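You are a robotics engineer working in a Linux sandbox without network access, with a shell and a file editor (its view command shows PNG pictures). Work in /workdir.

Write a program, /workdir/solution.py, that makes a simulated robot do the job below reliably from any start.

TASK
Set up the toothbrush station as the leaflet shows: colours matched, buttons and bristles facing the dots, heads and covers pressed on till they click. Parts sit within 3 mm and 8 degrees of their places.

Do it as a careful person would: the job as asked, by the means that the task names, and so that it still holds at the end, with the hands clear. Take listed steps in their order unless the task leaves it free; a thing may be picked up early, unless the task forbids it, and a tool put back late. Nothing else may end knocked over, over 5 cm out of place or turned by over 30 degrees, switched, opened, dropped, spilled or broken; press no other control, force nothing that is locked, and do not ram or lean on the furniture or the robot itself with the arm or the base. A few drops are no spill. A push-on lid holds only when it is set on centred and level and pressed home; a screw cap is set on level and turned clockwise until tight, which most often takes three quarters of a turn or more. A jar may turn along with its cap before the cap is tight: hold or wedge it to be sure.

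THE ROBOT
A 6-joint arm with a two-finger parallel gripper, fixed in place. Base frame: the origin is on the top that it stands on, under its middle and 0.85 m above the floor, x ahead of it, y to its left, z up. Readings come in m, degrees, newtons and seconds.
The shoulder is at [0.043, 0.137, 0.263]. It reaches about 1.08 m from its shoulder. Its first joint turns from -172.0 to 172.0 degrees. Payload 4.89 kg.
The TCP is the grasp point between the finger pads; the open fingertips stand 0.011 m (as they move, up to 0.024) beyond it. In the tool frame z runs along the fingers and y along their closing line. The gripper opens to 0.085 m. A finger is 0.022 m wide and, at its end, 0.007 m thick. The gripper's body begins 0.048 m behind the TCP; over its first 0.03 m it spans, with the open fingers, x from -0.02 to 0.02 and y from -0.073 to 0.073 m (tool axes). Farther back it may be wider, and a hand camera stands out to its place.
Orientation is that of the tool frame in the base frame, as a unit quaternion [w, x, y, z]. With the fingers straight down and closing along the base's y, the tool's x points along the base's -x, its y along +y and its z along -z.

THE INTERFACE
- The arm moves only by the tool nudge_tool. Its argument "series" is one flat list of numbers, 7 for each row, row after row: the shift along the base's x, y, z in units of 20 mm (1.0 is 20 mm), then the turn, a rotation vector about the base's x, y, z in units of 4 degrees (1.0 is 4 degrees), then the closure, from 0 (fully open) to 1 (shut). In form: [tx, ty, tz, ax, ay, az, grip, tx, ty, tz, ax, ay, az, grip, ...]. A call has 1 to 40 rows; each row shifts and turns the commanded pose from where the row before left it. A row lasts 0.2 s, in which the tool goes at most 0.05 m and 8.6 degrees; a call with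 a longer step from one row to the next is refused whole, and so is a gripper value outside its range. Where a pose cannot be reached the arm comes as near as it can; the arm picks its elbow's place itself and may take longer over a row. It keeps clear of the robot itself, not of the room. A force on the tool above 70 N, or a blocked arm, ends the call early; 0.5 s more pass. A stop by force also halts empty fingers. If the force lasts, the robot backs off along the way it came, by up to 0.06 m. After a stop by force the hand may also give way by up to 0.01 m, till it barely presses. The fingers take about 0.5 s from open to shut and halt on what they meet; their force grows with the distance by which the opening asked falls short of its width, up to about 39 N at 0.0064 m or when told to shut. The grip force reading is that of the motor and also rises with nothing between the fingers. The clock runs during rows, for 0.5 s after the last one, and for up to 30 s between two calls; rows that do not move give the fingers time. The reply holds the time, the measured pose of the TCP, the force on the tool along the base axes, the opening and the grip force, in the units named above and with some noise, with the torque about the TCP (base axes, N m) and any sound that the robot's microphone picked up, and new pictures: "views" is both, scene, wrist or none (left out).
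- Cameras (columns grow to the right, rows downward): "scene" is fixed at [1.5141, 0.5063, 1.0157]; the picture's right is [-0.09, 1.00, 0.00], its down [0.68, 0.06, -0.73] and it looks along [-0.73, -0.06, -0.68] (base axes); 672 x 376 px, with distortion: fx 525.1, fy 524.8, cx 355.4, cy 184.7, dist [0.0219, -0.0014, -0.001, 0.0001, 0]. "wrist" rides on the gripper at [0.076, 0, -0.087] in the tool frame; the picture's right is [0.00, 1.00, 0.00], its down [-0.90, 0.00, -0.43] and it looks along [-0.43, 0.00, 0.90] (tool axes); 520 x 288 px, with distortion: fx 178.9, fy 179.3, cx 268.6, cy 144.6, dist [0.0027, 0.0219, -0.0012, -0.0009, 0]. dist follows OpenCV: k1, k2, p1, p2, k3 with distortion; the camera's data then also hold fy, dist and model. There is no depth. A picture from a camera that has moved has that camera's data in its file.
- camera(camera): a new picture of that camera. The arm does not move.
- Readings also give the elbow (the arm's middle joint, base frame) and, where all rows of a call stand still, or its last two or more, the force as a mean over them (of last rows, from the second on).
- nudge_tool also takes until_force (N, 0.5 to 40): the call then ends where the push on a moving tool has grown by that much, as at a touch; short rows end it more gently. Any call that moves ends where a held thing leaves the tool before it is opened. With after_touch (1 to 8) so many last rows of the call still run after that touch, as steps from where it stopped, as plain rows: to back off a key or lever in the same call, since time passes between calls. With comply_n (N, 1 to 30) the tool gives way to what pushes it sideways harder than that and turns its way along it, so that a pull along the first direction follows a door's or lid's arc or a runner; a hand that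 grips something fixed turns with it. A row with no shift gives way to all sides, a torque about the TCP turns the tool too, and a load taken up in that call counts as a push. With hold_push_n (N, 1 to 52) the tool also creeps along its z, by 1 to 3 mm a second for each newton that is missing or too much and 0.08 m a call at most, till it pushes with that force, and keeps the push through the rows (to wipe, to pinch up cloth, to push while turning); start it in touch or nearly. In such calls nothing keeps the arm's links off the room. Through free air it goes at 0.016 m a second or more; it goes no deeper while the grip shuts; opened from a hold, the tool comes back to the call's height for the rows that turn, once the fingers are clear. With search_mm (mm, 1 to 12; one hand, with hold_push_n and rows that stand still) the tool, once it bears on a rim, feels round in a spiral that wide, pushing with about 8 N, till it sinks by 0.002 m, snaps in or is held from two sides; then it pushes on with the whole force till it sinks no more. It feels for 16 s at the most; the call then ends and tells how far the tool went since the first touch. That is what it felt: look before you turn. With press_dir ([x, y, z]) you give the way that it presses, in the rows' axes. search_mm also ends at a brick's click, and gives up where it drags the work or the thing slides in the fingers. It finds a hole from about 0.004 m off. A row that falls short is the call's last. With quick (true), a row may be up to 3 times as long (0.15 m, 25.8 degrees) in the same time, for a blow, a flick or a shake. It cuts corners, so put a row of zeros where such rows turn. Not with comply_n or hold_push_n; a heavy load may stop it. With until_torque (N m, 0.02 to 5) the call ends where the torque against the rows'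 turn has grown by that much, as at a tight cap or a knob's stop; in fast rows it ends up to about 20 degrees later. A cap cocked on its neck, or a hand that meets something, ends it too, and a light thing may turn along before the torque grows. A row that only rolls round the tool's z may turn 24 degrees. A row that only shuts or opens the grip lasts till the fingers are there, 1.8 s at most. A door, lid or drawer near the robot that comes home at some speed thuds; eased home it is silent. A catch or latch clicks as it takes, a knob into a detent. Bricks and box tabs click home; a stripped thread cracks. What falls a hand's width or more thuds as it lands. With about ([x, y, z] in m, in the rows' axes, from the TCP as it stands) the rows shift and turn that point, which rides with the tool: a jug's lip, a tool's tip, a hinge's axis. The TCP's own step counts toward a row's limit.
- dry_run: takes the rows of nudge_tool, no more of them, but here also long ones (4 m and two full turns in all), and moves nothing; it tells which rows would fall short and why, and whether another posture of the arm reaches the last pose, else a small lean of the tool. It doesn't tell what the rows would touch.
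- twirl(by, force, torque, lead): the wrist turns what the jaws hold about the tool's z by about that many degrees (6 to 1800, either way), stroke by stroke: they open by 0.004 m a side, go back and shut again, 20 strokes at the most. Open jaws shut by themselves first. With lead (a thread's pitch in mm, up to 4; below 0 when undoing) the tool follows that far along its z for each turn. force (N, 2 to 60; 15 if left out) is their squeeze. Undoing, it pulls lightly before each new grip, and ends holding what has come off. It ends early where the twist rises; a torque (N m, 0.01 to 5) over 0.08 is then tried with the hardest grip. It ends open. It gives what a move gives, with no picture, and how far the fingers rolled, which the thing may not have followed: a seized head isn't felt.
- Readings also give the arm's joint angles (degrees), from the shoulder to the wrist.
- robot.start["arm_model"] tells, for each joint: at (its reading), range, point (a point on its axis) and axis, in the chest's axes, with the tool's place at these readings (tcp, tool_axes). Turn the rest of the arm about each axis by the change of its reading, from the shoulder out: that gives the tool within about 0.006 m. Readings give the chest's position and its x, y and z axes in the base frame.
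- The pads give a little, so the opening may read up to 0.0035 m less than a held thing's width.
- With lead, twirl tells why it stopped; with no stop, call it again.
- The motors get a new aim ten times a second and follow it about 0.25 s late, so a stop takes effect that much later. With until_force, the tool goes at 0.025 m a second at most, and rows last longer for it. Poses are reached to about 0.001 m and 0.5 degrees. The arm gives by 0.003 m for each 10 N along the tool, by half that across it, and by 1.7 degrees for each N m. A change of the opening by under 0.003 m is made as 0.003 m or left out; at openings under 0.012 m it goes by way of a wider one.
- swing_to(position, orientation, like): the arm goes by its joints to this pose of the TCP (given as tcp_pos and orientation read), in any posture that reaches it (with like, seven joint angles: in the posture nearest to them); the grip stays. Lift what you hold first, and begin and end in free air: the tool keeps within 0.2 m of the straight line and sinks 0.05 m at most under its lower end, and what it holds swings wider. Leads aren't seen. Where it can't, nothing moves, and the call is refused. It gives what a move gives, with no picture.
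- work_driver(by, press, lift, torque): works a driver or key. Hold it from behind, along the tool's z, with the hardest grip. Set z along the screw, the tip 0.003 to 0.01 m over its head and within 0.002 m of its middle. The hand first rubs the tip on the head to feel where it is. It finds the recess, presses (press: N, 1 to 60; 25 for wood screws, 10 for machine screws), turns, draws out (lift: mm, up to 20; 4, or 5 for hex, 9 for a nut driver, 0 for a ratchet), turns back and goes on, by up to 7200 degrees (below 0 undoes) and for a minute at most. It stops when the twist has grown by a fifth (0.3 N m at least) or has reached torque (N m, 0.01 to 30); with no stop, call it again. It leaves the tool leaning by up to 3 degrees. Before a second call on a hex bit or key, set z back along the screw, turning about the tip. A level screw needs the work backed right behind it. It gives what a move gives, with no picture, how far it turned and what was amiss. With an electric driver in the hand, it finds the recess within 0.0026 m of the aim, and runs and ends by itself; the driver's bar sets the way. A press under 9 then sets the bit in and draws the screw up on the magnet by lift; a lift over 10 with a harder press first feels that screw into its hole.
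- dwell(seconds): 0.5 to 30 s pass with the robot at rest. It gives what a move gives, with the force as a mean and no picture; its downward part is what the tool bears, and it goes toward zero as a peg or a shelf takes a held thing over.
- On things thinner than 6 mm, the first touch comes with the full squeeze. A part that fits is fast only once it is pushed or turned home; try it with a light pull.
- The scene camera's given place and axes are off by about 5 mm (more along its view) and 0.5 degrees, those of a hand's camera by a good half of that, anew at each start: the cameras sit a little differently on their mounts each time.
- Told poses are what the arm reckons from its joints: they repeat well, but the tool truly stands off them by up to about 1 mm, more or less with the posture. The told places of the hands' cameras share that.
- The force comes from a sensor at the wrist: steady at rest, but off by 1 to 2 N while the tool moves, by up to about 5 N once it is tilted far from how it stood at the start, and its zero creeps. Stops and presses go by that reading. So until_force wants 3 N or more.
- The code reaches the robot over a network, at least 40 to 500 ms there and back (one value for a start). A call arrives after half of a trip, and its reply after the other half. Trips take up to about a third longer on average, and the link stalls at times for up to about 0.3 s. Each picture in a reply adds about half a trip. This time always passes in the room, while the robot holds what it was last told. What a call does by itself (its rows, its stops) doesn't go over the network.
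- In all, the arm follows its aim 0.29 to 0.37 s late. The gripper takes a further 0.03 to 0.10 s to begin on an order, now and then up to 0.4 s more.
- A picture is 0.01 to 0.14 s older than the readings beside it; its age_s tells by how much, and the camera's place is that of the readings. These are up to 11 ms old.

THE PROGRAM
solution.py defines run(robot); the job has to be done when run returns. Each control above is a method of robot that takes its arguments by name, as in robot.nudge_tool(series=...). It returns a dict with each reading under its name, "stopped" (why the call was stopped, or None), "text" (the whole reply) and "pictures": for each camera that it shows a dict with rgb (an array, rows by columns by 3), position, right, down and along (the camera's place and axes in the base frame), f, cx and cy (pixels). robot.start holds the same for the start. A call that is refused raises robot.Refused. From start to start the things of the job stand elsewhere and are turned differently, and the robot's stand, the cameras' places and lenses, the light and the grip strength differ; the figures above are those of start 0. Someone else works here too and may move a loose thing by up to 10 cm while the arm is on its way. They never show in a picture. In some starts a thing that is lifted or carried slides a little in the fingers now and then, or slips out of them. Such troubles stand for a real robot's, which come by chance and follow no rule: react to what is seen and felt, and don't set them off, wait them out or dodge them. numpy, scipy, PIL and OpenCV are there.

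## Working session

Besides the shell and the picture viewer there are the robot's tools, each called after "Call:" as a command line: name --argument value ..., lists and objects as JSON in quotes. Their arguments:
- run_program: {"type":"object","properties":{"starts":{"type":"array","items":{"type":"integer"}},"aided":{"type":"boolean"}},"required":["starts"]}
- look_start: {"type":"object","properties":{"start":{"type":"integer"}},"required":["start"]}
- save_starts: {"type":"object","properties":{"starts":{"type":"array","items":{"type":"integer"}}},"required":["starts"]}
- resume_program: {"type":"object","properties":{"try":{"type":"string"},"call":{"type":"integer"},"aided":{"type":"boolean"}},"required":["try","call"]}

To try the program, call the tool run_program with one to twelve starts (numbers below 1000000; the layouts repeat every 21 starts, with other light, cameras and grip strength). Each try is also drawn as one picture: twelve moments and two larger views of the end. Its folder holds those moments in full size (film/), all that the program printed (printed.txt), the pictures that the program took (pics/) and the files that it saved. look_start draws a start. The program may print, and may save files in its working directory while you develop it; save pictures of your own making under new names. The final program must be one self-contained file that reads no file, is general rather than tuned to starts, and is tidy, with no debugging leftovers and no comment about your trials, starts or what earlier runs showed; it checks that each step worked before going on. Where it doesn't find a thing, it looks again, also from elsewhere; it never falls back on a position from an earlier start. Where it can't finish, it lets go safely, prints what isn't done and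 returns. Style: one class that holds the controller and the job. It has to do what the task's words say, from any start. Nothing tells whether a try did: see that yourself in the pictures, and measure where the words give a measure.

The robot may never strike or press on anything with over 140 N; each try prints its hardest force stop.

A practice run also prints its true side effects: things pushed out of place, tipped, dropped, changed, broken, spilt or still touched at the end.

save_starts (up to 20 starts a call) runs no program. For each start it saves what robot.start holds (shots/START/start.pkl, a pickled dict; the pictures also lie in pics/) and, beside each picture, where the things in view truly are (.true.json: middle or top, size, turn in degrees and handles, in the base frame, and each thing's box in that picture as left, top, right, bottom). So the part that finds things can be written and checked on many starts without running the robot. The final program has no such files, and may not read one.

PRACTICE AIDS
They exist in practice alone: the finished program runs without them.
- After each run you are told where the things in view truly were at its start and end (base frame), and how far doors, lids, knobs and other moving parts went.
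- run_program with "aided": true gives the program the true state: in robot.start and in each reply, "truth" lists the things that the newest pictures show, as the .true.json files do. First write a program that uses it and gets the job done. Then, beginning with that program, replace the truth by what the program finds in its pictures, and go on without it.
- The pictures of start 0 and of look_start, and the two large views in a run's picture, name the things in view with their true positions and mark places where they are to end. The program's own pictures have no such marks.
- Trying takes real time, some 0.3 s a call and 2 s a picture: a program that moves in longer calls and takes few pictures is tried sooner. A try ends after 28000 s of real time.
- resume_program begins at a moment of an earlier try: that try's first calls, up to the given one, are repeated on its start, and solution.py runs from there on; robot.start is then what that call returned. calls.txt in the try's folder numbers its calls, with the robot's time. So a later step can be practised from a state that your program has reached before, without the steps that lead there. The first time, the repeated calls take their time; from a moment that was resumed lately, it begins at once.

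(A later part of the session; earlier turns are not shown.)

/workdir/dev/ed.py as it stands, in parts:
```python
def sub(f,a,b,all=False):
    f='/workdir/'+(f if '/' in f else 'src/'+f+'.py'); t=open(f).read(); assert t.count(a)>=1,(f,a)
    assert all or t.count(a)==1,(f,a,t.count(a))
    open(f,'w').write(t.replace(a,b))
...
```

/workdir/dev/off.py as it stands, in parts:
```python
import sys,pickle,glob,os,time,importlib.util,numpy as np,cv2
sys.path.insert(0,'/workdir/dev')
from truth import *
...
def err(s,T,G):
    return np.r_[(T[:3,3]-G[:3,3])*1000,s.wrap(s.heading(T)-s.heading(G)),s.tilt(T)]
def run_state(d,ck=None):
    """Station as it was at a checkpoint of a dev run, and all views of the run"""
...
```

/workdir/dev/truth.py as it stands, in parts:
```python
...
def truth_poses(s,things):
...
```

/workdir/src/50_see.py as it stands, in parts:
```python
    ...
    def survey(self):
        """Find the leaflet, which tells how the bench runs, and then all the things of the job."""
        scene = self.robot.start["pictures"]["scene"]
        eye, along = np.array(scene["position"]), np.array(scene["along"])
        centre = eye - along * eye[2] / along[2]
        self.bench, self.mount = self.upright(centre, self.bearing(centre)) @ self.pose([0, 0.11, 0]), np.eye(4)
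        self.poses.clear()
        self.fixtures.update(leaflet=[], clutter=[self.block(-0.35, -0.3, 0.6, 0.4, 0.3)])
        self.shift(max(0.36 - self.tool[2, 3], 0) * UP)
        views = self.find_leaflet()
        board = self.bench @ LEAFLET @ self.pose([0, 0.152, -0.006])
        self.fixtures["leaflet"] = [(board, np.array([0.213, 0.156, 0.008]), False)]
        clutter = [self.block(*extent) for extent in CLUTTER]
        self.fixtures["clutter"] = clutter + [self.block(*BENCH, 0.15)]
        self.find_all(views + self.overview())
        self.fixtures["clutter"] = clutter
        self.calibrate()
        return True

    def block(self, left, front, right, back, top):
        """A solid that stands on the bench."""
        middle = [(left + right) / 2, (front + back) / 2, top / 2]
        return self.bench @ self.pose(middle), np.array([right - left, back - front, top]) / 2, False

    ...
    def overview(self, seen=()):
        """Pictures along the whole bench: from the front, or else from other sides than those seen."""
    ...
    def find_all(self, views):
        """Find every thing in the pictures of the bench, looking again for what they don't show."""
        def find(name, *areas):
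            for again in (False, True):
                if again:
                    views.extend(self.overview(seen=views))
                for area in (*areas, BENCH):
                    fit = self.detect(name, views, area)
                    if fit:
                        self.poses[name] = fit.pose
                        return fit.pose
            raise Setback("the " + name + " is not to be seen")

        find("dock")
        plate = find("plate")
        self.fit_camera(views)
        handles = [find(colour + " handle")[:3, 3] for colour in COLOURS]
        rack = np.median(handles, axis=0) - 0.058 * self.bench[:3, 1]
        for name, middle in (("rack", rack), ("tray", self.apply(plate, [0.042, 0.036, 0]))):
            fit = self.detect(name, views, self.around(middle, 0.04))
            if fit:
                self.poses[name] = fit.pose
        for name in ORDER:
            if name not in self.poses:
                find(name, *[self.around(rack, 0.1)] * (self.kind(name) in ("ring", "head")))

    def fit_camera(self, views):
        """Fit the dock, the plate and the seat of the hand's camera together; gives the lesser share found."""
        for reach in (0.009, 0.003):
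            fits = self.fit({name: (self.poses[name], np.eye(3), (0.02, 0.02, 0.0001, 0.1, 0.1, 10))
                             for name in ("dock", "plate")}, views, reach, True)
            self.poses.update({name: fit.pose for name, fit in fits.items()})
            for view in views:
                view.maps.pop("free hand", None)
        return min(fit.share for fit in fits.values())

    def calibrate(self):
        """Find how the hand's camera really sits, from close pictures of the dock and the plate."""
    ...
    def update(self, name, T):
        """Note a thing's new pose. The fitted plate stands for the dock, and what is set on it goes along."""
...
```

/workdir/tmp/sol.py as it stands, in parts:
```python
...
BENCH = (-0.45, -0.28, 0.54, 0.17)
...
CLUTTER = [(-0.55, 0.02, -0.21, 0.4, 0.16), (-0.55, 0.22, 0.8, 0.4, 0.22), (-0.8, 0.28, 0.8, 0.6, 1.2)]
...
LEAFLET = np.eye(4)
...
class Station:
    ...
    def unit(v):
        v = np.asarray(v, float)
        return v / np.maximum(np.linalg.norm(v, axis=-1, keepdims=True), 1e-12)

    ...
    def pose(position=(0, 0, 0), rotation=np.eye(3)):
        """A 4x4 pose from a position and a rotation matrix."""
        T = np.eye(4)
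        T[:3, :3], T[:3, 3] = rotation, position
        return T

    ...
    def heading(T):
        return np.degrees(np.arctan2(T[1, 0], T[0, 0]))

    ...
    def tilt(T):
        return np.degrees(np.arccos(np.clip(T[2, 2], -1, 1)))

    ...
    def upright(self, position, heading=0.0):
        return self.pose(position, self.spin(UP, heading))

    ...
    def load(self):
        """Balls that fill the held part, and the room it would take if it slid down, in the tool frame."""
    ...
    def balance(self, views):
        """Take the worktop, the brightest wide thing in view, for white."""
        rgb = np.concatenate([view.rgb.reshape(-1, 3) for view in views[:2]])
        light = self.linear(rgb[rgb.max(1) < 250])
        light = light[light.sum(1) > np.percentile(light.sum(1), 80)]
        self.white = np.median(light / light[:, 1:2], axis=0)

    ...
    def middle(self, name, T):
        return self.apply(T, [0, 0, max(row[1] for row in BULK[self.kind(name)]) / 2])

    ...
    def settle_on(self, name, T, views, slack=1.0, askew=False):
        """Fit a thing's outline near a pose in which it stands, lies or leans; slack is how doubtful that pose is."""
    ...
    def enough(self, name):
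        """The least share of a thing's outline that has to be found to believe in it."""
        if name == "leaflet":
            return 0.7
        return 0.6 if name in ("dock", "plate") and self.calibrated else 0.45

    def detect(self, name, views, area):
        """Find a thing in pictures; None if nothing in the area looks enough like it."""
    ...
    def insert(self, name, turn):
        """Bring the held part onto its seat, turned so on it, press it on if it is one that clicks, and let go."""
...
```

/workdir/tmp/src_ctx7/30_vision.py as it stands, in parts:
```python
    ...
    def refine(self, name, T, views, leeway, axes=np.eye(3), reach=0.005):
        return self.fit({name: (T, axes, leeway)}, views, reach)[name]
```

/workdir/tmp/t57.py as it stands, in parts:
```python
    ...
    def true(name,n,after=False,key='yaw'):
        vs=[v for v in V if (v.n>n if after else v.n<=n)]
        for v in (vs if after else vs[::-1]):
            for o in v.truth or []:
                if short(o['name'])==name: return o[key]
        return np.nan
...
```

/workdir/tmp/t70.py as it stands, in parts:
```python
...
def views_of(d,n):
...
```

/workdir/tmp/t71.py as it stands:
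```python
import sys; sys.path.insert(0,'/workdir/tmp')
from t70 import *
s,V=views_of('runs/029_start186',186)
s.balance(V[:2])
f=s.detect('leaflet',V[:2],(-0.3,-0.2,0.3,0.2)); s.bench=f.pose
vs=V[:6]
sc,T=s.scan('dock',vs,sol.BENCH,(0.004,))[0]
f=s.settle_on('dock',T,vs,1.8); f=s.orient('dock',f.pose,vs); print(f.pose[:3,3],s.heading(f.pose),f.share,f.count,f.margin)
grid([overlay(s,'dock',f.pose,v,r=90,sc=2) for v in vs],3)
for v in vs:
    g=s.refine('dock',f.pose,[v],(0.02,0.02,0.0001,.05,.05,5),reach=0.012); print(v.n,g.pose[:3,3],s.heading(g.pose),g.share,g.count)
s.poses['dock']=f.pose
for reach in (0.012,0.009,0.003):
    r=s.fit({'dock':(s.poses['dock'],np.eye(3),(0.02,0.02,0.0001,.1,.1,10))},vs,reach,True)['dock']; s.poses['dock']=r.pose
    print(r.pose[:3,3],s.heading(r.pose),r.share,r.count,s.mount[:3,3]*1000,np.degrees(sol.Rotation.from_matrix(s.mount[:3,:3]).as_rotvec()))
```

View /workdir/tmp/a.png

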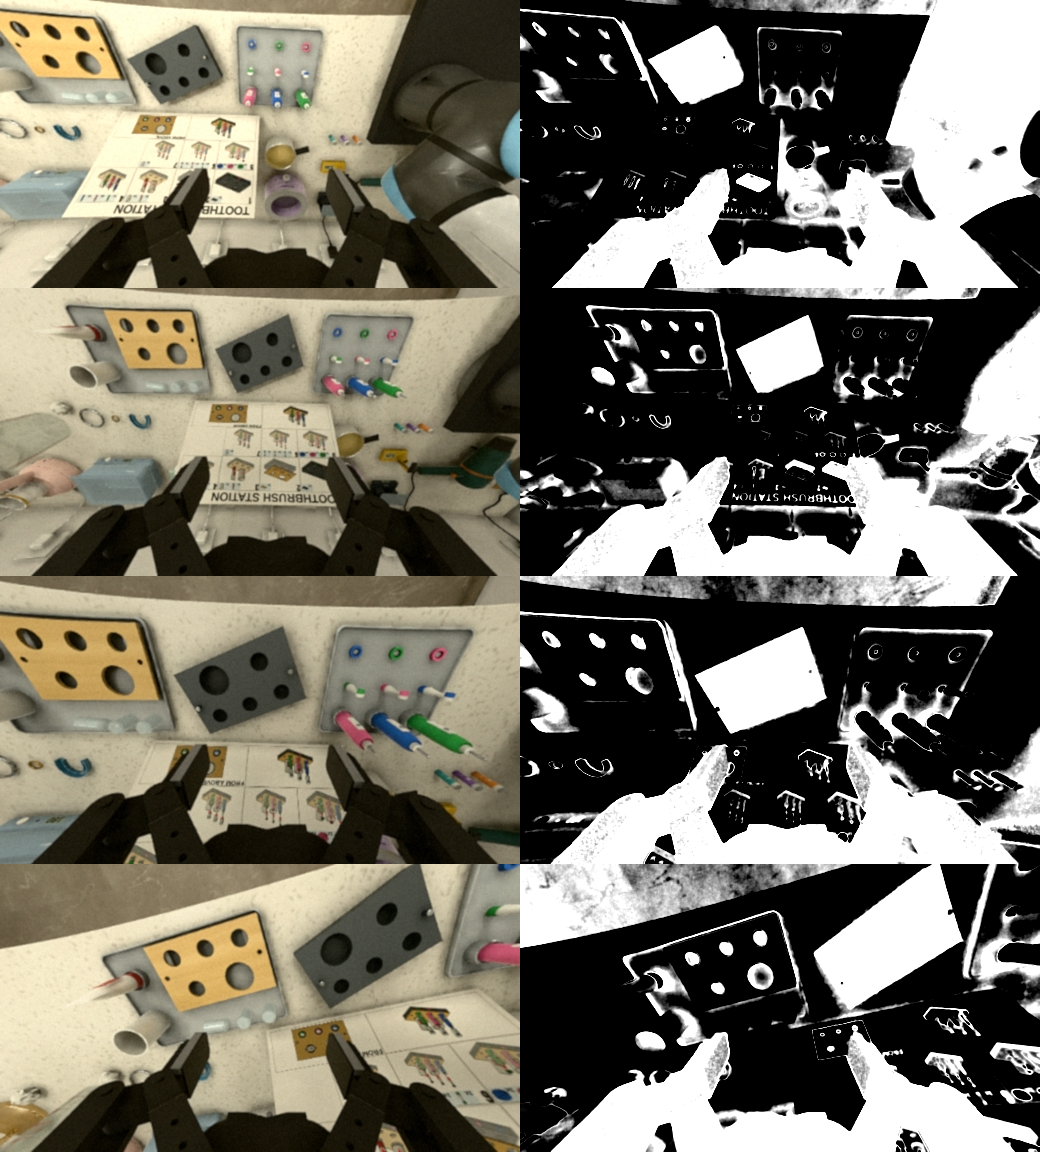

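```bash
cd /workdir; sed -i "s/for v in vs\],3)/for v in vs[:4]],2)/" tmp/t71.py; OMP_NUM_THREADS=1 python tmp/t71.py
```

```text
[ 0.6856 -0.0405 -0.0001] -157.0347711689219 0.4200426439232409 1407 0.14900568181818183
4 [ 0.6823 -0.0393 -0.0001] -156.93094744590107 0.8285714285714286 280
6 [ 0.6875 -0.0383 -0.0001] -156.7483577908795 0.9133333333333333 300
9 [ 0.6871 -0.0417 -0.0001] -156.86010783908517 0.5366666666666666 300
11 [ 0.6946 -0.041  -0.0001] -156.6937662004429 0.659919028340081 247
14 [ 0.6786 -0.0431 -0.0001] -157.1420843181153 0.4357142857142857 280
17 [ 0.6856 -0.0405 -0.0001] -157.0347711689219 0.0 0
[ 0.688  -0.0395 -0.0001] -156.4334420186825 0.953125 1408 [ 0.4684  4.7262 -9.7527] [ 0.1484  0.0531 -0.2836]
[ 0.6875 -0.0389 -0.0001] -156.40401554870212 0.953125 1408 [ 0.8006  5.4315 -9.6541] [ 0.168   0.0836 -0.3005]
[ 0.6874 -0.0387 -0.0001] -156.39534942545004 0.953125 1408 [ 0.8639  5.6618 -9.6062] [ 0.1728  0.0927 -0.3023]
```

View /workdir/tmp/a.png

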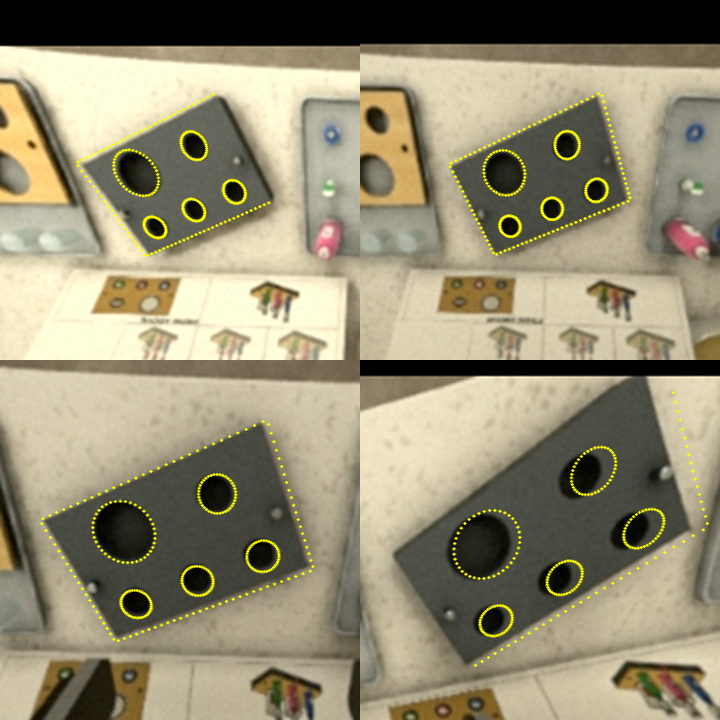

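```bash
cd /workdir; grep -n "poses.pop\|del self.poses\|poses.clear\|self.calibrated\|self.refine\|self.bench =" src/*.py | cut -c1-170; cat dev/truth.py; python - <<'EOF'
import pickle,glob
f=sorted(glob.glob('/workdir/runs/025_*/views_*.pkl'))[0]
import sys; sys.path.insert(0,'/workdir/tmp')
V=pickle.load(open(sorted(glob.glob(f.rsplit('/',1)[0]+'/views_*.pkl'),key=lambda f:int(f.split('_')[-1][:-4]))[0],'rb'))
print([o for o in V[1].truth if 'leaf' in o['name']])
print([o['name'] for o in V[1].truth])
EOF
```

```text
src/00_head.py:121:        self.calibrated, self.wary, self.round = False, False, 0
src/35_find.py:118:            fit = self.refine(name, T, views, (0.006, 0.006, 0.006, 7, 7, 10), reach=0.008 * slack)
src/35_find.py:120:            fit = self.refine(name, T, views, (0.01, 0.01, 0.0001, 0.05, 0.05, 5), self.bench[:3, :3], 0.005 * slack)
src/35_find.py:126:            fit = self.refine(name, self.moved(T, -rise * UP * grounded), views,
src/35_find.py:136:        if self.calibrated and name in ORDER and fit.share < 0.85:
src/35_find.py:198:        return 0.6 if name in ("dock", "plate") and self.calibrated else 0.45
src/40_hands.py:218:            fit = self.refine(name, self.tool @ self.in_hand, [view], leeway, self.tool[:3, :3], reach)
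src/50_see.py:10:        self.poses.clear()
src/50_see.py:38:                    self.bench = leaflet.pose
src/50_see.py:111:                self.calibrated = True
src/50_see.py:144:            fit = self.refine(name, self.poses[name], views, (0.002, 0.002, 0.0001, 0.5, 0.5, 0.3), reach=0.004)
src/60_job.py:37:                if troubled and self.calibrated:
src/60_job.py:86:        fit = self.refine(name, self.poses[name], self.inspect(name), (0.003, 0.003, 0.0001, 0.5, 0.5, 8))
import numpy as np
NAMES={'toothbrush dock':'dock','bamboo deck plate':'plate','white rinsing cup':'cup','toothpaste tube with the red cap':'tube'}
H={'dock':.048,'plate':.006,'cup':.086,'tube':.124,'handle':.14,'ring':.008,'head':.064,'cover':.047}
def short(n):
    if n in NAMES: return NAMES[n]
    w=n.split()
    if w[-1]=='cover': return 'cover'
    if w[-1] in ('handle','ring','head') and w[0] in('blue','pink','green'): return w[0]+' '+w[-1]
def truth_poses(s,things):
    out={};k=0
    for o in things:
        n=short(o['name'])
        if n is None: continue
        h=H[n.split()[-1]]
        if n=='cover': n=('first','second','third')[k]+' cover'; k+=1
        R=s.spin([0,0,1],o['yaw'])@s.spin([0,1,0],o['tilt'])
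        out[n]=s.pose(np.array(o['centre'])-R[:,2]*h/2,R)
    return out
[]
['toothbrush dock', 'bamboo deck plate', 'blue toothbrush handle', 'blue name ring', 'pink toothbrush handle', 'pink name ring', 'green toothbrush handle', 'green name ring', 'white rinsing cup', 'toothpaste tube with the red cap', 'blue brush head', 'clear head cover', 'pink brush head', 'clear head cover', 'green brush head', 'clear head cover']
```

```bash
cd /workdir; cat src/60_job.py
```

```text
    # -------------------------------------------------------------------- the job

    def run(self):
        """Do the leaflet's steps in order; whatever goes wrong, end with the hand empty and say what is left."""
        left = [*ORDER, "last check"]
        try:
            self.persist(self.survey)
            for name in ORDER:
                if self.kind(name) == "handle" and not any(self.kind(part) == "handle" for part in self.done):
                    for cover in COVERS:
                        if self.tilt(self.poses[cover]) > 30:
                            self.persist(self.stand_up, cover)
                self.persist(self.install, name)
                self.done.append(left.pop(0))
            self.persist(self.locate, "plate")
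            for cover in COVERS:
                self.persist(self.true_up, self.carrier(cover), cover)
            self.persist(self.true_up, "tube", "tube")
            left.clear()
        except Exception as trouble:
            print("Stopped:", trouble)
        for step in [self.recover, self.put_down] * bool(left) + [self.withdraw]:
            try:
                step()
            except (Setback, self.robot.Refused) as trouble:
                print("While withdrawing:", trouble)
        print("Not done: " + ", ".join(left) if left else "The toothbrush station is set up.")

    def persist(self, step, *part):
        """Repeat a step until it finds its work done, clearing up after each setback."""
        setbacks, troubled = 0, False
        for self.round in range(16):
            try:
                if troubled:
                    self.recover()
                if troubled and self.calibrated:
                    self.reshape(0.085)
                    self.search()
                troubled = False
                if step(*part):
                    return
            except (Setback, self.robot.Refused) as trouble:
                self.trace("SETBACK", part, trouble)
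                print("Setback:", trouble)
                setbacks, troubled = setbacks + 1, True
                if setbacks > 7:
                    break
        raise Setback("too many tries at the " + (part[0] if part else "survey of the bench"))

    def install(self, name):
        """Look at a part and, unless it is in its place, bring it one move nearer to that."""
        kind = self.kind(name)
        self.reshape(0.085)
        if SEATS[kind][0] != "dock" and self.off_seat(name)[0] > 0.015:
            self.recheck(name)
        views = self.locate(name)
        distance, turn = self.off_seat(name)
        if kind not in PRESSED and distance < 0.003 and turn < min(4 + self.round / 2, 6.5):
            return True
        self.check_neighbours(name, views)
        options = self.plan_fitting(name, kind in ROUND)
        if not options and kind in ("handle", "tube"):
            options = self.plan_fitting(name, True)
        if options:
            grasp, end = options[0]
            self.take(name, grasp, views)
            self.insert(name, np.linalg.inv(self.seat(name)) @ end)
        else:
            self.restage(name, views)
        return name in self.clicked

    def stand_up(self, name):
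        """Look at a part and, unless it stands upright, bring it one move nearer to that."""
        self.reshape(0.085)
        views = self.locate(name)
        if self.tilt(self.poses[name]) < 30:
            return True
        self.check_neighbours(name, views)
        self.restage(name, views)
        return False

    def true_up(self, name, hold):
        """Look at a part in its well and, unless it faces the dots, turn it so by what there is to hold."""
        self.reshape(0.085)
        fit = self.refine(name, self.poses[name], self.inspect(name), (0.003, 0.003, 0.0001, 0.5, 0.5, 8))
        if fit.share < self.enough(name):
            raise Setback("the " + name + " is no longer where it was")
        self.poses[name] = fit.pose
        turn = self.wrap(self.heading(self.poses["dock"]) - self.heading(fit.pose))
        if abs(turn) < min(4 + self.round / 2, 6):
            return True
        self.twist(hold, turn)
        self.poses[name] = fit.pose @ self.upright([0, 0, 0], turn)
        return False

    def off_seat(self, name):
        """How far a part is from its place: distance and degrees."""
        off = np.linalg.inv(self.seat(name)) @ self.poses[name]
        return np.linalg.norm(off[:3, 3]), max(self.tilt(off), 0 if self.kind(name) in ROUND else abs(self.heading(off)))

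    def restage(self, name, views):
        """Stand a part at a free spot, or else lay it there so that it can be stood up next."""
        spots = self.free_spots(name)
        standing = (option for spot in spots for option in self.plan_standing(name, self.poses[name], spot))
        laying = [(option, spot) for spot in spots for option in self.plan_laying(name, spot)[:12]]
        promising = (option for option, spot in laying if self.plan_standing(name, option[1], spot))
        for grasp, end in chain(standing, promising, (option for option, _ in laying)):
            self.take(name, grasp, views)
            return self.set_down(end)
        raise Setback("the hand can't get at the " + name)

    def recover(self):
        """Ease off, set down what is still held, and draw the open hand up, feeling for obstacles all the way."""
        self.wary = True
        if self.held and not self.holding():
            self.mislay()
        if not self.held:
            self.set_gap(max(self.gap, self.grasp.opening if self.grasp else 0))
        self.draw(0.04 * UP, until_force=10)
        if self.held:
            self.park()
        self.retreat([self.gap], 0.22)
        self.wary = False

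    def mislay(self):
        """Guess where a part fell: back to where it came from, onto its seat, or else somewhere under the hand."""
        name, self.held = self.held, None
        under = (self.tool @ self.in_hand)[:3, 3] * [1, 1, 0]
        unpressed = self.moved(self.seat(name), HEAD_TRAVEL * UP * (self.kind(name) == "head"))
        places = [T for T in (self.grasp.source, unpressed) if np.linalg.norm(T[:2, 3] - under[:2]) < 0.012]
        self.poses[name] = places[0] if places else self.upright(under)
        if not places:
            self.lost.add(name)

    def put_down(self):
        """As a last resort, lower what is held until it rests on something, and let go of it there."""
        if self.held:
            self.shift(-self.tool[2, 3] * UP, 0.005, until_force=4)
            self.release(self.tool @ self.in_hand)

    def withdraw(self):
        """Take the hand to where it is clear of everything."""
        self.travel(self.pose(self.apply(self.bench, [-0.1, -0.2, 0.4]), self.hand(self.heading(self.bench) + 90)))
```

```bash
cd /workdir; cp -r src tmp/src_v2; cat dev/ed.py; python - <<'EOF'
import sys; sys.path.insert(0,'/workdir/dev')
from ed import *
sub('src/30_vision.py','''        return self.fit({name: (T, axes, leeway)}, views, reach)[name]''','''        """Fit one thing. Until the dock is found the camera's seat is unknown, so it gives way during the fit."""
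        mount, unknown = self.mount, "dock" not in self.poses
        fit = self.fit({name: (T, axes, leeway)}, views, 0.012 if unknown else reach, unknown)[name]
        self.mount = mount
        return fit''')
sub('src/50_see.py','''        find("dock")
        plate = find("plate")''','''        find("dock")
        self.fit_camera(views)
        plate = find("plate")''')
sub('src/50_see.py','''        for reach in (0.009, 0.003):
            fits = self.fit({name: (self.poses[name], np.eye(3), (0.02, 0.02, 0.0001, 0.1, 0.1, 10))
                             for name in ("dock", "plate")}, views, reach, True)''','''        for reach in (0.012, 0.003):
            fits = self.fit({name: (self.poses[name], np.eye(3), (0.02, 0.02, 0.0001, 0.1, 0.1, 10))
                             for name in ("dock", "plate") if name in self.poses}, views, reach, True)''')
EOF
cat > tmp/t72.py <<'EOF'
import sys,copy; sys.path.insert(0,'/workdir/dev')
from off import *
ds=sorted(glob.glob('runs/02[145]_*')); k=int(sys.argv[1]); rng=np.random.default_rng(k+int(sys.argv[3])); ds=ds[k::2]
size=float(sys.argv[2])
for d in ds:
    s,V=run_state(d); n0=int(sorted(glob.glob(f'{d}/ck_*'),key=lambda f:int(f.split('_')[-1][:-4]))[0].split('_')[-1][:-4])
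    vs=[v for v in V if v.n<=min(n0,14) and v.tool[2,3]>.2][:6]; G={}; true_mount=s.mount.copy(); bench=s.bench.copy()
    for v in vs: G.update(truth_poses(s,v.truth))
    t=s.unit(rng.normal(size=3)*[1,1,1.6])*size/1000; r=rng.normal(size=3)*np.radians(.45)
    M=s.pose(t,sol.Rotation.from_rotvec(r).as_matrix()) if size else true_mount
    for v in vs: v.told=v.told@true_mount@np.linalg.inv(M); v.maps={}
    s.poses={}; s.calibrated=False; s.mount=np.eye(4); s.faith={}; s.fixtures['clutter']=[s.block(*e) for e in sol.CLUTTER]+[s.block(*sol.BENCH,.15)]
    out=[]; t0=time.process_time()
    s.bench=bench@s.upright([0.03,0.02,0],3)
    f=s.detect('leaflet',vs[:2],(-0.3,-0.2,0.3,0.2))
    out.append('leaflet NONE' if not f else f'leaf {f.share:.2f} {((f.pose-bench)[:2,3]*1000).round()} {s.heading(f.pose)-s.heading(bench):.1f}')
    s.bench=f.pose if f else bench
    for n in('dock','plate'):
        f=s.detect(n,vs,sol.BENCH)
        if not f: out.append(n+' NONE'); break
        s.poses[n]=f.pose; sh=s.fit_camera(vs)
        out.append(f'{n} {f.share:.2f} {sh:.2f} {err(s,s.poses[n],G[n])[:4].round()}')
    out.append(f'mount {((s.mount-M)[:3,3]*1000).round(1)}')
    g=s.settle_on('leaflet',s.bench,vs,1.8); out.append(f'refit {g.share:.2f} {((g.pose-bench)[:2,3]*1000).round()} {s.heading(g.pose)-s.heading(bench):.1f}')
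    print(d.split('start')[-1],(M[:3,3]*1000).round(),f'{time.process_time()-t0:.0f}s',' | '.join(out),flush=True)
EOF
export OMP_NUM_THREADS=1; python dev/off.py; (python tmp/t72.py 0 14 0 > tmp/o0.txt 2>&1 &) ; python tmp/t72.py 1 14 0 > tmp/o1.txt 2>&1; sleep 20; cat tmp/o0.txt tmp/o1.txt
```

```text
def sub(f,a,b,all=False):
    f='/workdir/'+(f if '/' in f else 'src/'+f+'.py'); t=open(f).read(); assert t.count(a)>=1,(f,a)
    assert all or t.count(a)==1,(f,a,t.count(a))
    open(f,'w').write(t.replace(a,b))
def method(f,name,new):
    """replace a whole method (with decorators kept) by new text"""
    import re
    f='/workdir/'+(f if '/' in f else 'src/'+f+'.py'); t=open(f).read(); m=re.search(r'    def %s\(.*?(?=\n    (def |@|# ---)|\Z)'%name,t,re.S); assert m,name
    open(f,'w').write(t[:m.start()]+new.strip('\n')+('\n' if new.strip() else '')+t[m.end()+(0 if new.strip() else 1):])
22 [ 2. -2. 14.] 3s leaf 1.00 [10.  5.] -0.7 | dock 0.92 0.92 [ 7. -1.  0.  0.] | plate 0.76 0.78 [ 6. -2.  0. -0.] | mount [-5.4 -0.8 -2.3] | refit 0.97 [7. 5.] -0.9
32 [ 9.  7. -8.] 3s leaf 0.96 [ 3. -6.] 0.4 | dock 0.97 0.97 [-1.  1. -0.  0.] | plate 0.99 0.97 [-2.  0.  0. -0.] | mount [ 0.5 -0.3 -0. ] | refit 0.71 [-2. -3.] -0.1
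36 [-11.  -1.  -9.] 4s leaf 0.83 [-13.  -5.] -0.4 | dock 0.95 0.96 [-2.  3.  0.  0.] | plate 0.92 0.96 [-0.  0.  0.  0.] | mount [-0.6  0.  -0.2] | refit 0.68 [-4.  1.] -0.9
38 [ 5. 13. -3.] 4s leaf 0.92 [ 5. -0.] -0.4 | dock 0.98 0.98 [-0.  1. -0. -0.] | plate 0.97 0.98 [-2. -1.  0.  1.] | mount [ 0.8 -0.2 -0.3] | refit 0.70 [-9. -2.] -1.2
40 [  8.   1. -11.] 3s leaf 0.94 [ 2. -1.] -0.2 | dock 0.97 0.97 [ 1.  0.  0. -0.] | plate 0.94 0.96 [0. 1. 0. 0.] | mount [-0.2 -0.5 -0.4] | refit 0.59 [-2.  3.] -0.3
46 [-13.  -3.  -3.] 3s leaf 0.96 [-0. 12.] -0.3 | dock 0.97 0.97 [ 1. -0.  0.  0.] | plate 0.91 0.90 [ 0. -1. -0.  0.] | mount [-0.2  0.1 -0.2] | refit 0.71 [5. 5.] -1.4
43 [-6. -1. 12.] 4s leaf 1.00 [-12.   5.] 0.2 | dock 1.00 1.00 [ 0.  0.  0. -0.] | plate 0.94 0.95 [-0.  2.  0.  0.] | mount [ 0.2  0.8 -0. ] | refit 0.78 [3. 7.] -0.8
47 [12.  7.  4.] 4s leaf 0.89 [  8. -18.] 0.8 | dock 0.97 0.97 [-1. -4.  0.  0.] | plate 0.97 0.97 [ 0. -1.  0. -0.] | mount [-0.3 -1.2 -0.6] | refit 0.41 [ 21. -17.] -0.4
53 [11.  8.  3.] 4s leaf 1.00 [  9. -10.] 0.4 | dock 0.97 0.97 [  7. -10.   0.   0.] | plate 0.87 0.97 [-0.  0.  0. -0.] | mount [-0.5 -0.5 -0.1] | refit 0.74 [-2.  6.] -0.7
56 [-12.   4.   6.] 4s leaf 1.00 [-19.   1.] 0.0 | dock 0.96 0.96 [ 1.  1.  0. -0.] | plate 0.95 0.96 [ 2.  1.  0. -0.] | mount [-0.4  0.9 -0.2] | refit 0.78 [-0.  8.] -1.0
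60 [-2. -5. 13.] 4s leaf 0.99 [-4. -8.] 0.2 | dock 0.98 0.98 [ 1. -0.  0. -0.] | plate 0.86 0.88 [1. 2. 0. 0.] | mount [ 0.   1.  -0.6] | refit 0.71 [-2.  4.] -1.0
67 [10.  8.  6.] 4s leaf 0.93 [-10. -20.] 0.8 | dock 0.96 0.96 [ 3. -0.  0.  0.] | plate 1.00 0.96 [ 0. -0.  0. -0.] | mount [-0.5  0.5  0.3] | refit 0.74 [-3.  1.] -0.6
100 [ 4. -3. 13.] 4s leaf 0.98 [-0.  1.] 0.6 | dock 0.99 0.99 [ 4. -2.  0.  0.] | plate 0.85 0.97 [-1.  0.  0.  0.] | mount [ 0.4  0.7 -0. ] | refit 0.68 [-3. 10.] -0.6
103 [ 0. 14.  2.] 4s leaf 0.96 [  1. -13.] 0.0 | dock 0.99 0.99 [ 2. -7.  0. -0.] | plate 0.88 0.99 [-0.  1.  0.  0.] | mount [ 0.8 -0.1  0.4] | refit 0.66 [1. 2.] -0.1
84 [-11.   5.   8.] 4s leaf 0.95 [-7. -9.] 0.0 | dock 0.98 0.98 [-1. -1.  0.  0.] | plate 1.00 0.98 [-2. -0.  0. -0.] | mount [ 0.8 -0.1 -0.7] | refit 0.75 [1. 3.] -1.4
89 [-2. 13. -6.] 3s leaf 0.97 [-6. -7.] -0.0 | dock 0.97 0.97 [0. 2. 0. 0.] | plate 1.00 0.97 [ 1. -0.  0.  0.] | mount [0.3 0.6 0.1] | refit 0.73 [4. 2.] -1.0
92 [  1.  -4. -13.] 4s leaf 0.95 [7. 4.] 0.3 | dock 0.99 0.99 [1. 1. 0. 0.] | plate 0.95 0.95 [-0.  1.  0. -0.] | mount [-0.6  0.5 -0.2] | refit 0.71 [3. 7.] -1.2
96 [-1. -8. 11.] 4s leaf 0.84 [-1. -0.] 0.6 | dock 0.99 0.99 [1. 2. 0. 0.] | plate 1.00 0.99 [1. 1. 0. 0.] | mount [-0.1  0.2 -0.1] | refit 0.67 [7. 5.] -1.0
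26 [ 5. 11.  7.] 4s leaf 0.84 [ 4. -9.] -0.6 | dock 0.97 0.97 [-0.  0.  0.  0.] | plate 1.00 0.97 [-0.  0.  0. -0.] | mount [ 0.3 -0.2 -0.3] | refit 0.70 [10.  5.] -1.7
35 [-8.  8.  8.] 4s leaf 0.91 [-9.  1.] 0.6 | dock 0.96 0.96 [-0.  0.  0. -0.] | plate 0.94 0.95 [1. 3. 0. 0.] | mount [-0.2  1.5 -0.4] | refit 0.65 [-7. 12.] 0.3
37 [-10.  -2. -10.] 4s leaflet NONE | dock 0.98 0.98 [-2. -1.  0.  1.] | plate 0.99 0.98 [ 0. -0.  0.  0.] | mount [-0.3 -0.4 -0.4] | refit 0.73 [-4. -2.] -0.4
39 [-13.  -4.   0.] 4s leaf 0.91 [-15.   5.] 0.2 | dock 0.97 0.97 [-13.   1.   0.  -0.] | plate 0.75 0.95 [ 1. -0.  0.  0.] | mount [-0.6  0.3 -0.4] | refit 0.75 [-2. 10.] -0.9
41 [-11.  -8.  -1.] 2s leaf 0.82 [57. 15.] 4.6 | dock 0.98 0.98 [-3.  2.  0. -0.] | plate 0.89 0.96 [-0. -1.  0. -0.] | mount [0.5 1.7 2.2] | refit 0.85 [68. 19.] 4.4
49 [12. -6. -3.] 4s leaf 0.88 [17.  7.] -0.3 | dock 0.98 0.97 [13. -3.  0.  0.] | plate 0.81 0.98 [ 0.  0. -0.  0.] | mount [-0.2 -0.1 -0.5] | refit 0.67 [1. 7.] -0.5
45 [ -4. -13.   2.] 4s leaf 0.96 [-19.  -2.] -0.1 | dock 0.99 0.99 [-6.  4.  0.  0.] | plate 0.89 0.99 [-0.  1.  0.  0.] | mount [-0.7  0.2 -0.4] | refit 0.64 [-10.   0.] -1.7
51 [ -1. -14.  -2.] 4s leaf 0.89 [-0. 17.] 0.8 | dock 1.00 1.00 [-1. -0.  0. -0.] | plate 0.95 0.95 [-1.  0. -0.  0.] | mount [-0.3 -0.1 -0.7] | refit 0.70 [1. 3.] 0.8
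54 [ 7. 11.  6.] 4s leaf 0.96 [ 10. -10.] 0.3 | dock 0.98 0.98 [ 5. -5.  0.  0.] | plate 0.78 0.94 [-0. -0.  0.  0.] | mount [ 0.7  0.2 -0.4] | refit 0.70 [-3.  5.] -0.5
57 [ 6. -7. 10.] 4s leaf 0.90 [-4.  8.] -0.3 | dock 0.94 0.94 [0. 3. 0. 0.] | plate 0.98 0.94 [-0.  0.  0.  0.] | mount [-0.   0.   0.1] | refit 0.68 [-2.  5.] -0.6
62 [  0.   2. -14.] 4s leaf 0.95 [0. 4.] -0.3 | dock 0.98 0.98 [-0.  2.  0.  0.] | plate 0.97 0.97 [ 0.  1.  0. -0.] | mount [-0.3  1.2 -0. ] | refit 0.70 [ 1. 10.] -1.4
70 [  1.   4. -13.] 4s leaf 1.00 [ 7. -6.] -0.1 | dock 0.98 0.98 [-0.  0.  0.  0.] | plate 1.00 0.98 [-2.  1.  0.  0.] | mount [ 0.2 -1.2 -0.6] | refit 0.71 [ 1. -2.] 0.3
101 [-10.   9.   5.] 4s leaf 0.99 [-13.  -8.] -0.6 | dock 0.98 0.98 [-0. -2.  0. -0.] | plate 1.00 0.98 [-1. -2.  0.  1.] | mount [ 0.7 -0.7 -0.1] | refit 0.74 [-9. -1.] -0.5
81 [-1. -5. 13.] 3s leaf 0.95 [-8.  6.] -0.7 | dock 0.98 0.98 [ 0.  0.  0. -0.] | plate 0.97 0.97 [ 1. -0.  0.  0.] | mount [-0.3  0.6 -0.1] | refit 0.78 [-0.  2.] -0.3
86 [ 8.  6. -9.] 4s leaf 1.00 [11.  1.] 0.5 | dock 0.96 0.96 [-0. -0.  0. -0.] | plate 0.98 0.95 [-1.  1.  0.  1.] | mount [-0.1  0.2 -0.1] | refit 0.75 [1. 5.] 0.2
90 [13.  4. -2.] 4s leaf 0.85 [22. -6.] 0.1 | dock 0.98 0.98 [ 0.  1.  0. -1.] | plate 0.99 0.98 [-1.  1.  0.  0.] | mount [-0.4 -0.9 -0.9] | refit 0.68 [ 7. -0.] -0.3
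94 [ -1.   0. -14.] 4s leaf 0.99 [-3. 13.] 0.3 | dock 0.99 0.99 [-1. -0. -0. -0.] | plate 1.00 0.99 [-1. -0.  0. -0.] | mount [-0.3  0.1 -0.6] | refit 0.76 [-1.  6.] -0.2
97 [-1.  5. 13.] 4s leaf 0.99 [ -8. -18.] 0.4 | dock 0.98 0.98 [ 1. -0.  0. -0.] | plate 0.91 0.92 [ 0. -0.  0. -0.] | mount [-0.5 -0.8 -0.5] | refit 0.76 [-0. -7.] 0.8
```

```bash
cd /workdir; cat > tmp/t73.py <<'EOF'
import sys,copy; sys.path.insert(0,'/workdir/dev')
from off import *
for d in sorted(glob.glob('runs/02[145]_*')):
    s,V=run_state(d); n0=int(sorted(glob.glob(f'{d}/ck_*'),key=lambda f:int(f.split('_')[-1][:-4]))[0].split('_')[-1][:-4])
    vs=[v for v in V if v.n<=min(n0,14) and v.tool[2,3]>.2][:6]; bench=s.bench.copy()
    for v in vs: v.maps={}
    g=s.detect('leaflet',vs[:2],(-0.3,-0.2,0.3,0.2)); h=s.settle_on('leaflet',bench,vs[:2],2.4); k=s.settle_on('leaflet',h.pose,vs)
    f=lambda g:'NONE' if not g else f'{g.share:.2f} n{g.count} {((np.linalg.inv(bench)@g.pose)[:2,3]*1000).round()} {s.heading(g.pose)-s.heading(bench):.1f}'
    print(d.split('start')[-1],(s.mount[:3,3]*1000).round(),[v.n for v in vs[:2]],f(g),'|',f(h),'|',f(k),flush=True)
EOF
OMP_NUM_THREADS=1 python tmp/t73.py; head -8 runs/02[145]_start41/dev.log
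```

```text
22 [-2.  3. -2.] [3, 5] 0.94 n72 [2. 1.] 0.9 | 0.94 n72 [2. 1.] 0.7 | 0.98 n228 [2. 3.] -0.2
26 [ 1.  1. -5.] [3, 5] 0.91 n75 [4. 5.] -0.2 | 0.88 n75 [4. 5.] 0.0 | 0.70 n192 [ 4. 10.] -1.8
32 [ 1. -3.  2.] [3, 5] 0.99 n96 [ 0. -5.] 0.9 | 0.99 n96 [ 0. -5.] 0.8 | 0.73 n230 [-1. -2.] -0.1
35 [-1.  3. -5.] [3, 5] 1.00 n62 [-1.  9.] 0.2 | 0.98 n62 [-1.  8.] 0.5 | 0.66 n192 [-6. 10.] 0.4
36 [ 1. -4. -2.] [3, 5] 0.88 n91 [-2. -4.] 0.8 | 0.88 n91 [-2. -4.] 0.7 | 0.67 n222 [-4. -0.] -0.7
37 [-2. -3.  4.] [3, 5] 0.97 n71 [-2. -5.] 0.3 | 0.97 n71 [-2. -5.] 0.2 | 0.69 n238 [-3. -1.] -0.7
38 [3. 1. 5.] [3, 5] 0.96 n79 [-2.  4.] -1.6 | 0.96 n79 [-2.  4.] -1.4 | 0.64 n198 [-4.  4.] -1.2
39 [-0.  3. -1.] [3, 5] 0.95 n88 [-1.  7.] -0.1 | 0.95 n88 [-1.  7.] 0.0 | 0.69 n203 [-1.  9.] -0.6
40 [ 1.  0. -2.] [3, 5] 0.86 n95 [-1.  1.] -0.1 | 0.86 n95 [-1.  0.] -0.1 | 0.63 n217 [-1.  1.] -0.3
41 [0. 0. 0.] [3, 7] 1.00 n71 [66. 15.] 4.5 | 0.51 n82 [13.  8.] 2.8 | 0.38 n134 [17. 13.] 4.0
46 [-0. -1. -0.] [3, 5] 0.92 n93 [3. 4.] -0.3 | 0.92 n93 [3. 4.] -0.2 | 0.71 n223 [1. 6.] -1.3
49 [ 1.  2. -1.] [3, 5] 0.92 n88 [-3.  3.] -0.2 | 0.91 n88 [-3.  3.] -0.1 | 0.66 n205 [-3.  4.] -0.3
43 [-1.  0. -2.] [3, 5] 1.00 n104 [3. 4.] -0.3 | 1.00 n104 [3. 4.] -0.2 | 0.77 n273 [3. 6.] -0.8
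45 [ 2.  1. -3.] [3, 5] 0.96 n104 [-3. -1.] 0.5 | 0.96 n104 [-3. -0.] 0.4 | 0.60 n250 [-2.  3.] -0.1
47 [1. 1. 1.] [3, 5] 0.93 n104 [-2. -1.] 0.5 | 0.93 n104 [-2. -1.] 0.5 | 0.69 n265 [-2.  2.] -0.1
51 [-1.  3.  4.] [3, 5] 0.91 n104 [1. 1.] 1.2 | 0.92 n104 [1. 1.] 1.0 | 0.71 n272 [2. 3.] 0.9
53 [-1.  1.  4.] [3, 5] 1.00 n104 [-2.  1.] 0.1 | 1.00 n104 [-2.  1.] 0.1 | 0.74 n259 [-1.  5.] -0.8
54 [1. 3. 1.] [3, 5] 0.99 n104 [-1.  2.] 0.1 | 1.00 n104 [-1.  1.] 0.2 | 0.71 n256 [-1.  4.] -0.6
56 [ 1.  2. -1.] [3, 5] 1.00 n104 [-0.  4.] -0.3 | 1.00 n104 [-0.  4.] -0.2 | 0.78 n258 [-0.  6.] -0.7
57 [3. 2. 0.] [3, 5] 0.89 n104 [-2.  3.] 0.0 | 0.88 n104 [-2.  3.] 0.1 | 0.70 n260 [-2.  6.] -0.6
60 [-0.  1. -5.] [3, 5] 1.00 n103 [ 1. -1.] -0.5 | 1.00 n103 [ 1. -1.] -0.5 | 0.71 n266 [1. 2.] -1.2
62 [-1.  2.  0.] [3, 5] 0.95 n104 [1. 4.] -0.2 | 0.93 n104 [1. 4.] -0.0 | 0.73 n259 [1. 8.] -1.3
67 [ 1. -0. -2.] [3, 5] 0.92 n104 [-3. -4.] 0.3 | 0.92 n104 [-3. -4.] 0.2 | 0.77 n270 [-3. -1.] -0.6
70 [-2.  0.  5.] [3, 5] 1.00 n104 [ 3. -2.] 0.4 | 1.00 n104 [ 3. -2.] 0.2 | 0.71 n287 [ 3. -1.] 0.4
100 [2. 2. 8.] [3, 5] 0.99 n104 [-3.  8.] -0.2 | 0.99 n104 [-3.  7.] 0.2 | 0.71 n252 [-3. 10.] -0.6
101 [ 0. -1. -0.] [3, 5] 1.00 n104 [-4.  3.] 0.1 | 1.00 n104 [-4.  2.] 0.1 | 0.72 n261 [-6.  6.] -0.4
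103 [1. 0. 3.] [3, 5] 0.98 n104 [1. 0.] -0.1 | 0.98 n104 [1. 0.] -0.0 | 0.63 n261 [1. 2.] -0.2
81 [ 0. -0.  2.] [3, 5] 1.00 n104 [-1. -1.] 0.1 | 1.00 n104 [-1. -1.] 0.1 | 0.80 n273 [-0.  1.] -0.1
84 [-2. -2. -5.] [3, 5] 0.92 n104 [ 3. -4.] -0.2 | 0.92 n104 [ 3. -4.] -0.3 | 0.81 n234 [ 3. -1.] -0.8
86 [2. 1. 2.] [3, 5] 1.00 n104 [0. 5.] 0.3 | 1.00 n104 [0. 4.] 0.3 | 0.78 n273 [1. 6.] 0.2
89 [ 1.  1. -4.] [3, 5] 0.92 n104 [1. 1.] -0.1 | 0.92 n104 [1. 1.] -0.1 | 0.73 n250 [1. 4.] -1.0
90 [-4.  1. -2.] [3, 5] 0.85 n104 [ 7. -6.] 0.8 | 0.87 n104 [ 7. -5.] 0.3 | 0.62 n276 [ 6. -1.] -0.6
92 [-0.  4. -0.] [3, 5] 0.96 n104 [3. 2.] 0.1 | 0.96 n104 [3. 2.] 0.1 | 0.72 n258 [3. 6.] -1.0
94 [ 1.  2. -0.] [3, 5] 0.97 n104 [0. 4.] 0.2 | 0.98 n104 [0. 4.] 0.3 | 0.80 n288 [0. 6.] 0.0
96 [-4.  1. -0.] [3, 5] 0.92 n104 [6. 1.] 0.0 | 0.92 n104 [6. 1.] -0.0 | 0.70 n264 [7. 5.] -0.9
97 [-1. -0. -0.] [3, 5] 1.00 n104 [  0. -10.] 0.6 | 1.00 n104 [ 0. -9.] 0.4 | 0.74 n281 [ 0. -8.] 0.6
[12 37s] detect plate None
[20 127s] detect plate None
[20 127s] SETBACK the plate is not to be seen []
[23 134s] SETBACK the leaflet is not to be seen []
[26 137s] SETBACK the leaflet is not to be seen []
[29 140s] SETBACK the leaflet is not to be seen []
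[32 143s] SETBACK the leaflet is not to be seen []
[35 146s] SETBACK the leaflet is not to be seen []
```

```bash
cd /workdir; python - <<'EOF'
import sys; sys.path.insert(0,'/workdir/dev')
from ed import *
sub('src/50_see.py','''        board = self.bench @ LEAFLET @ self.pose([0, 0.152, -0.006])
        self.fixtures["leaflet"] = [(board, np.array([0.213, 0.156, 0.008]), False)]
        clutter = [self.block(*extent) for extent in CLUTTER]
        self.fixtures["clutter"] = clutter + [self.block(*BENCH, 0.15)]
        self.find_all(views + self.overview())
        self.fixtures["clutter"] = clutter
        self.calibrate()
        return True
''','''        self.fence([*CLUTTER, (*BENCH, 0.15)])
        self.find_all(views + self.overview())
        leaflet = self.settle_on("leaflet", self.bench, views, 2.4)
        if leaflet.share > self.enough("leaflet"):
            self.bench = leaflet.pose
        self.fence(CLUTTER)
        self.calibrate()
        return True

    def fence(self, extents):
        """Note the leaflet's board and these blocks as things to keep off."""
        board = self.bench @ LEAFLET @ self.pose([0, 0.152, -0.006])
        self.fixtures["leaflet"] = [(board, np.array([0.213, 0.156, 0.008]), False)]
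        self.fixtures["clutter"] = [self.block(*extent) for extent in extents]
''')
sub('src/50_see.py','''"""Fit the dock, the plate and the seat of the hand's camera together; gives the lesser share found."""''','''"""Fit the dock, the plate if it is known, and the seat of the hand's camera together; gives the least share found."""''')
EOF
awk 'length>126{print FILENAME": "FNR}' src/*.py
cat > tmp/t74.py <<'EOF'
import sys; sys.path.insert(0,'/workdir/tmp')
from t70 import *
s,V=views_of('runs/029_start186',186)
s.balance(V[:2]); f=s.detect('leaflet',V[:2],(-0.3,-0.2,0.3,0.2)); s.bench=f.pose; print(f.share,f.pose[:3,3]); s.fence([*sol.CLUTTER,(*sol.BENCH,.15)])
s.overview=lambda seen=():print('again') or []
s.find_all(V[:6]); print(s.mount[:3,3]*1000)
f=s.settle_on('leaflet',s.bench,V[:2],2.4); print(f.share,f.pose[:3,3])
for n,T in s.poses.items(): print(n,(s.middle(n,T)*1000).round(),round(s.heading(T)),round(s.tilt(T)))
EOF
export OMP_NUM_THREADS=1; python tmp/t74.py; python - <<'EOF'
import json,glob
f=glob.glob('/workdir/shots/18/**/*scene*.true.json',recursive=True)[0]
j=json.load(open(f)); j=j if isinstance(j,list) else j.get('things',j)
for o in j: print(o['name'],o.get('centre'),o.get('yaw'),o.get('tilt'))
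EOF
```

```text
1.0 [ 0.6802  0.1001 -0.    ]
[ -0.2923   3.6762 -10.0615]
0.9903846153846154 [0.6808 0.0974 0.    ]
dock [688. -41.  23.] -156 0
plate [950. -67.  21.] 2 0
blue handle [424.  18.  75.] -3 0
pink handle [494.  16.  76.] -4 1
green handle [354.  19.  76.] 1 0
rack [421. -39.  14.] -1 0
tray [991. -30.  11.] 2 0
cup [1108.   12.   48.] 6 0
tube [1100.  -78.   68.] 0 0
blue ring [ 491. -103.   10.] 1 0
pink ring [ 352. -100.   10.] 1 0
green ring [ 422. -102.   10.] 1 0
blue head [352. -41.  38.] -2 1
pink head [422. -42.  38.] 3 1
green head [492. -43.  38.] 1 1
first cover [872.  41.  29.] -13 0
second cover [922.  42.  29.] -1 1
third cover [989.  51.  18.] 63 94
toothbrush dock [0.687, -0.041, 0.024] -156.0 0
bamboo deck plate [0.948, -0.068, 0.021] 2.0 0
blue toothbrush handle [0.422, 0.018, 0.076] -1.0 0
blue name ring [0.49, -0.104, 0.01] -1.0 0
pink toothbrush handle [0.492, 0.016, 0.076] -1.0 0
pink name ring [0.35, -0.101, 0.01] -1.0 0
green toothbrush handle [0.352, 0.019, 0.076] -1.0 0
green name ring [0.42, -0.102, 0.01] -1.0 0
white rinsing cup [1.107, 0.011, 0.049] -30.0 0
toothpaste tube with the red cap [1.099, -0.078, 0.068] 2.0 0
blue brush head [0.351, -0.042, 0.038] -1.0 0
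clear head cover [0.871, 0.039, 0.03] 2.0 0
pink brush head [0.421, -0.043, 0.038] -1.0 0
clear head cover [0.921, 0.041, 0.03] 2.0 0
green brush head [0.491, -0.044, 0.038] -1.0 0
clear head cover [0.986, 0.048, 0.019] -107.0 90
```

```bash
cd /workdir; export OMP_NUM_THREADS=1; (python tmp/t64.py 0 > tmp/o0.txt 2>&1 &) ; (python tmp/t64.py 1 > tmp/o1.txt 2>&1 &); sleep 570; cat tmp/o0.txt tmp/o1.txt
```

```text
/021_start22 5 22s True True ['the pink ring is not to be seen']
/021_start32 5 33s True True []
/021_start36 5 32s True True []
/021_start38 5 32s True True []
/021_start40 5 32s True True []
/021_start46 5 32s True True []
/024_start43 6 39s True True []
/024_start47 6 42s True True []
/024_start53 6 38s True True []
/024_start56 6 40s True True []
/024_start60 6 39s True True []
/024_start67 6 38s True True []
025_start100 6 38s True True []
025_start103 6 39s True True []
/025_start84 5 33s True True []
/021_start26 5 34s True True []
/021_start35 5 33s True True []
/021_start37 6 38s True True []
/021_start39 5 34s True True []
/021_start41 4 26s True True []
/021_start49 5 34s True True []
/024_start45 6 43s True True []
/024_start51 6 42s True True []
/024_start54 6 37s True True []
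/024_start57 6 38s True True []
/024_start62 6 38s True True []
/024_start70 6 40s True True []
025_start101 6 41s True True []
/025_start81 6 38s True True []
/025_start86 6 40s True True []
```

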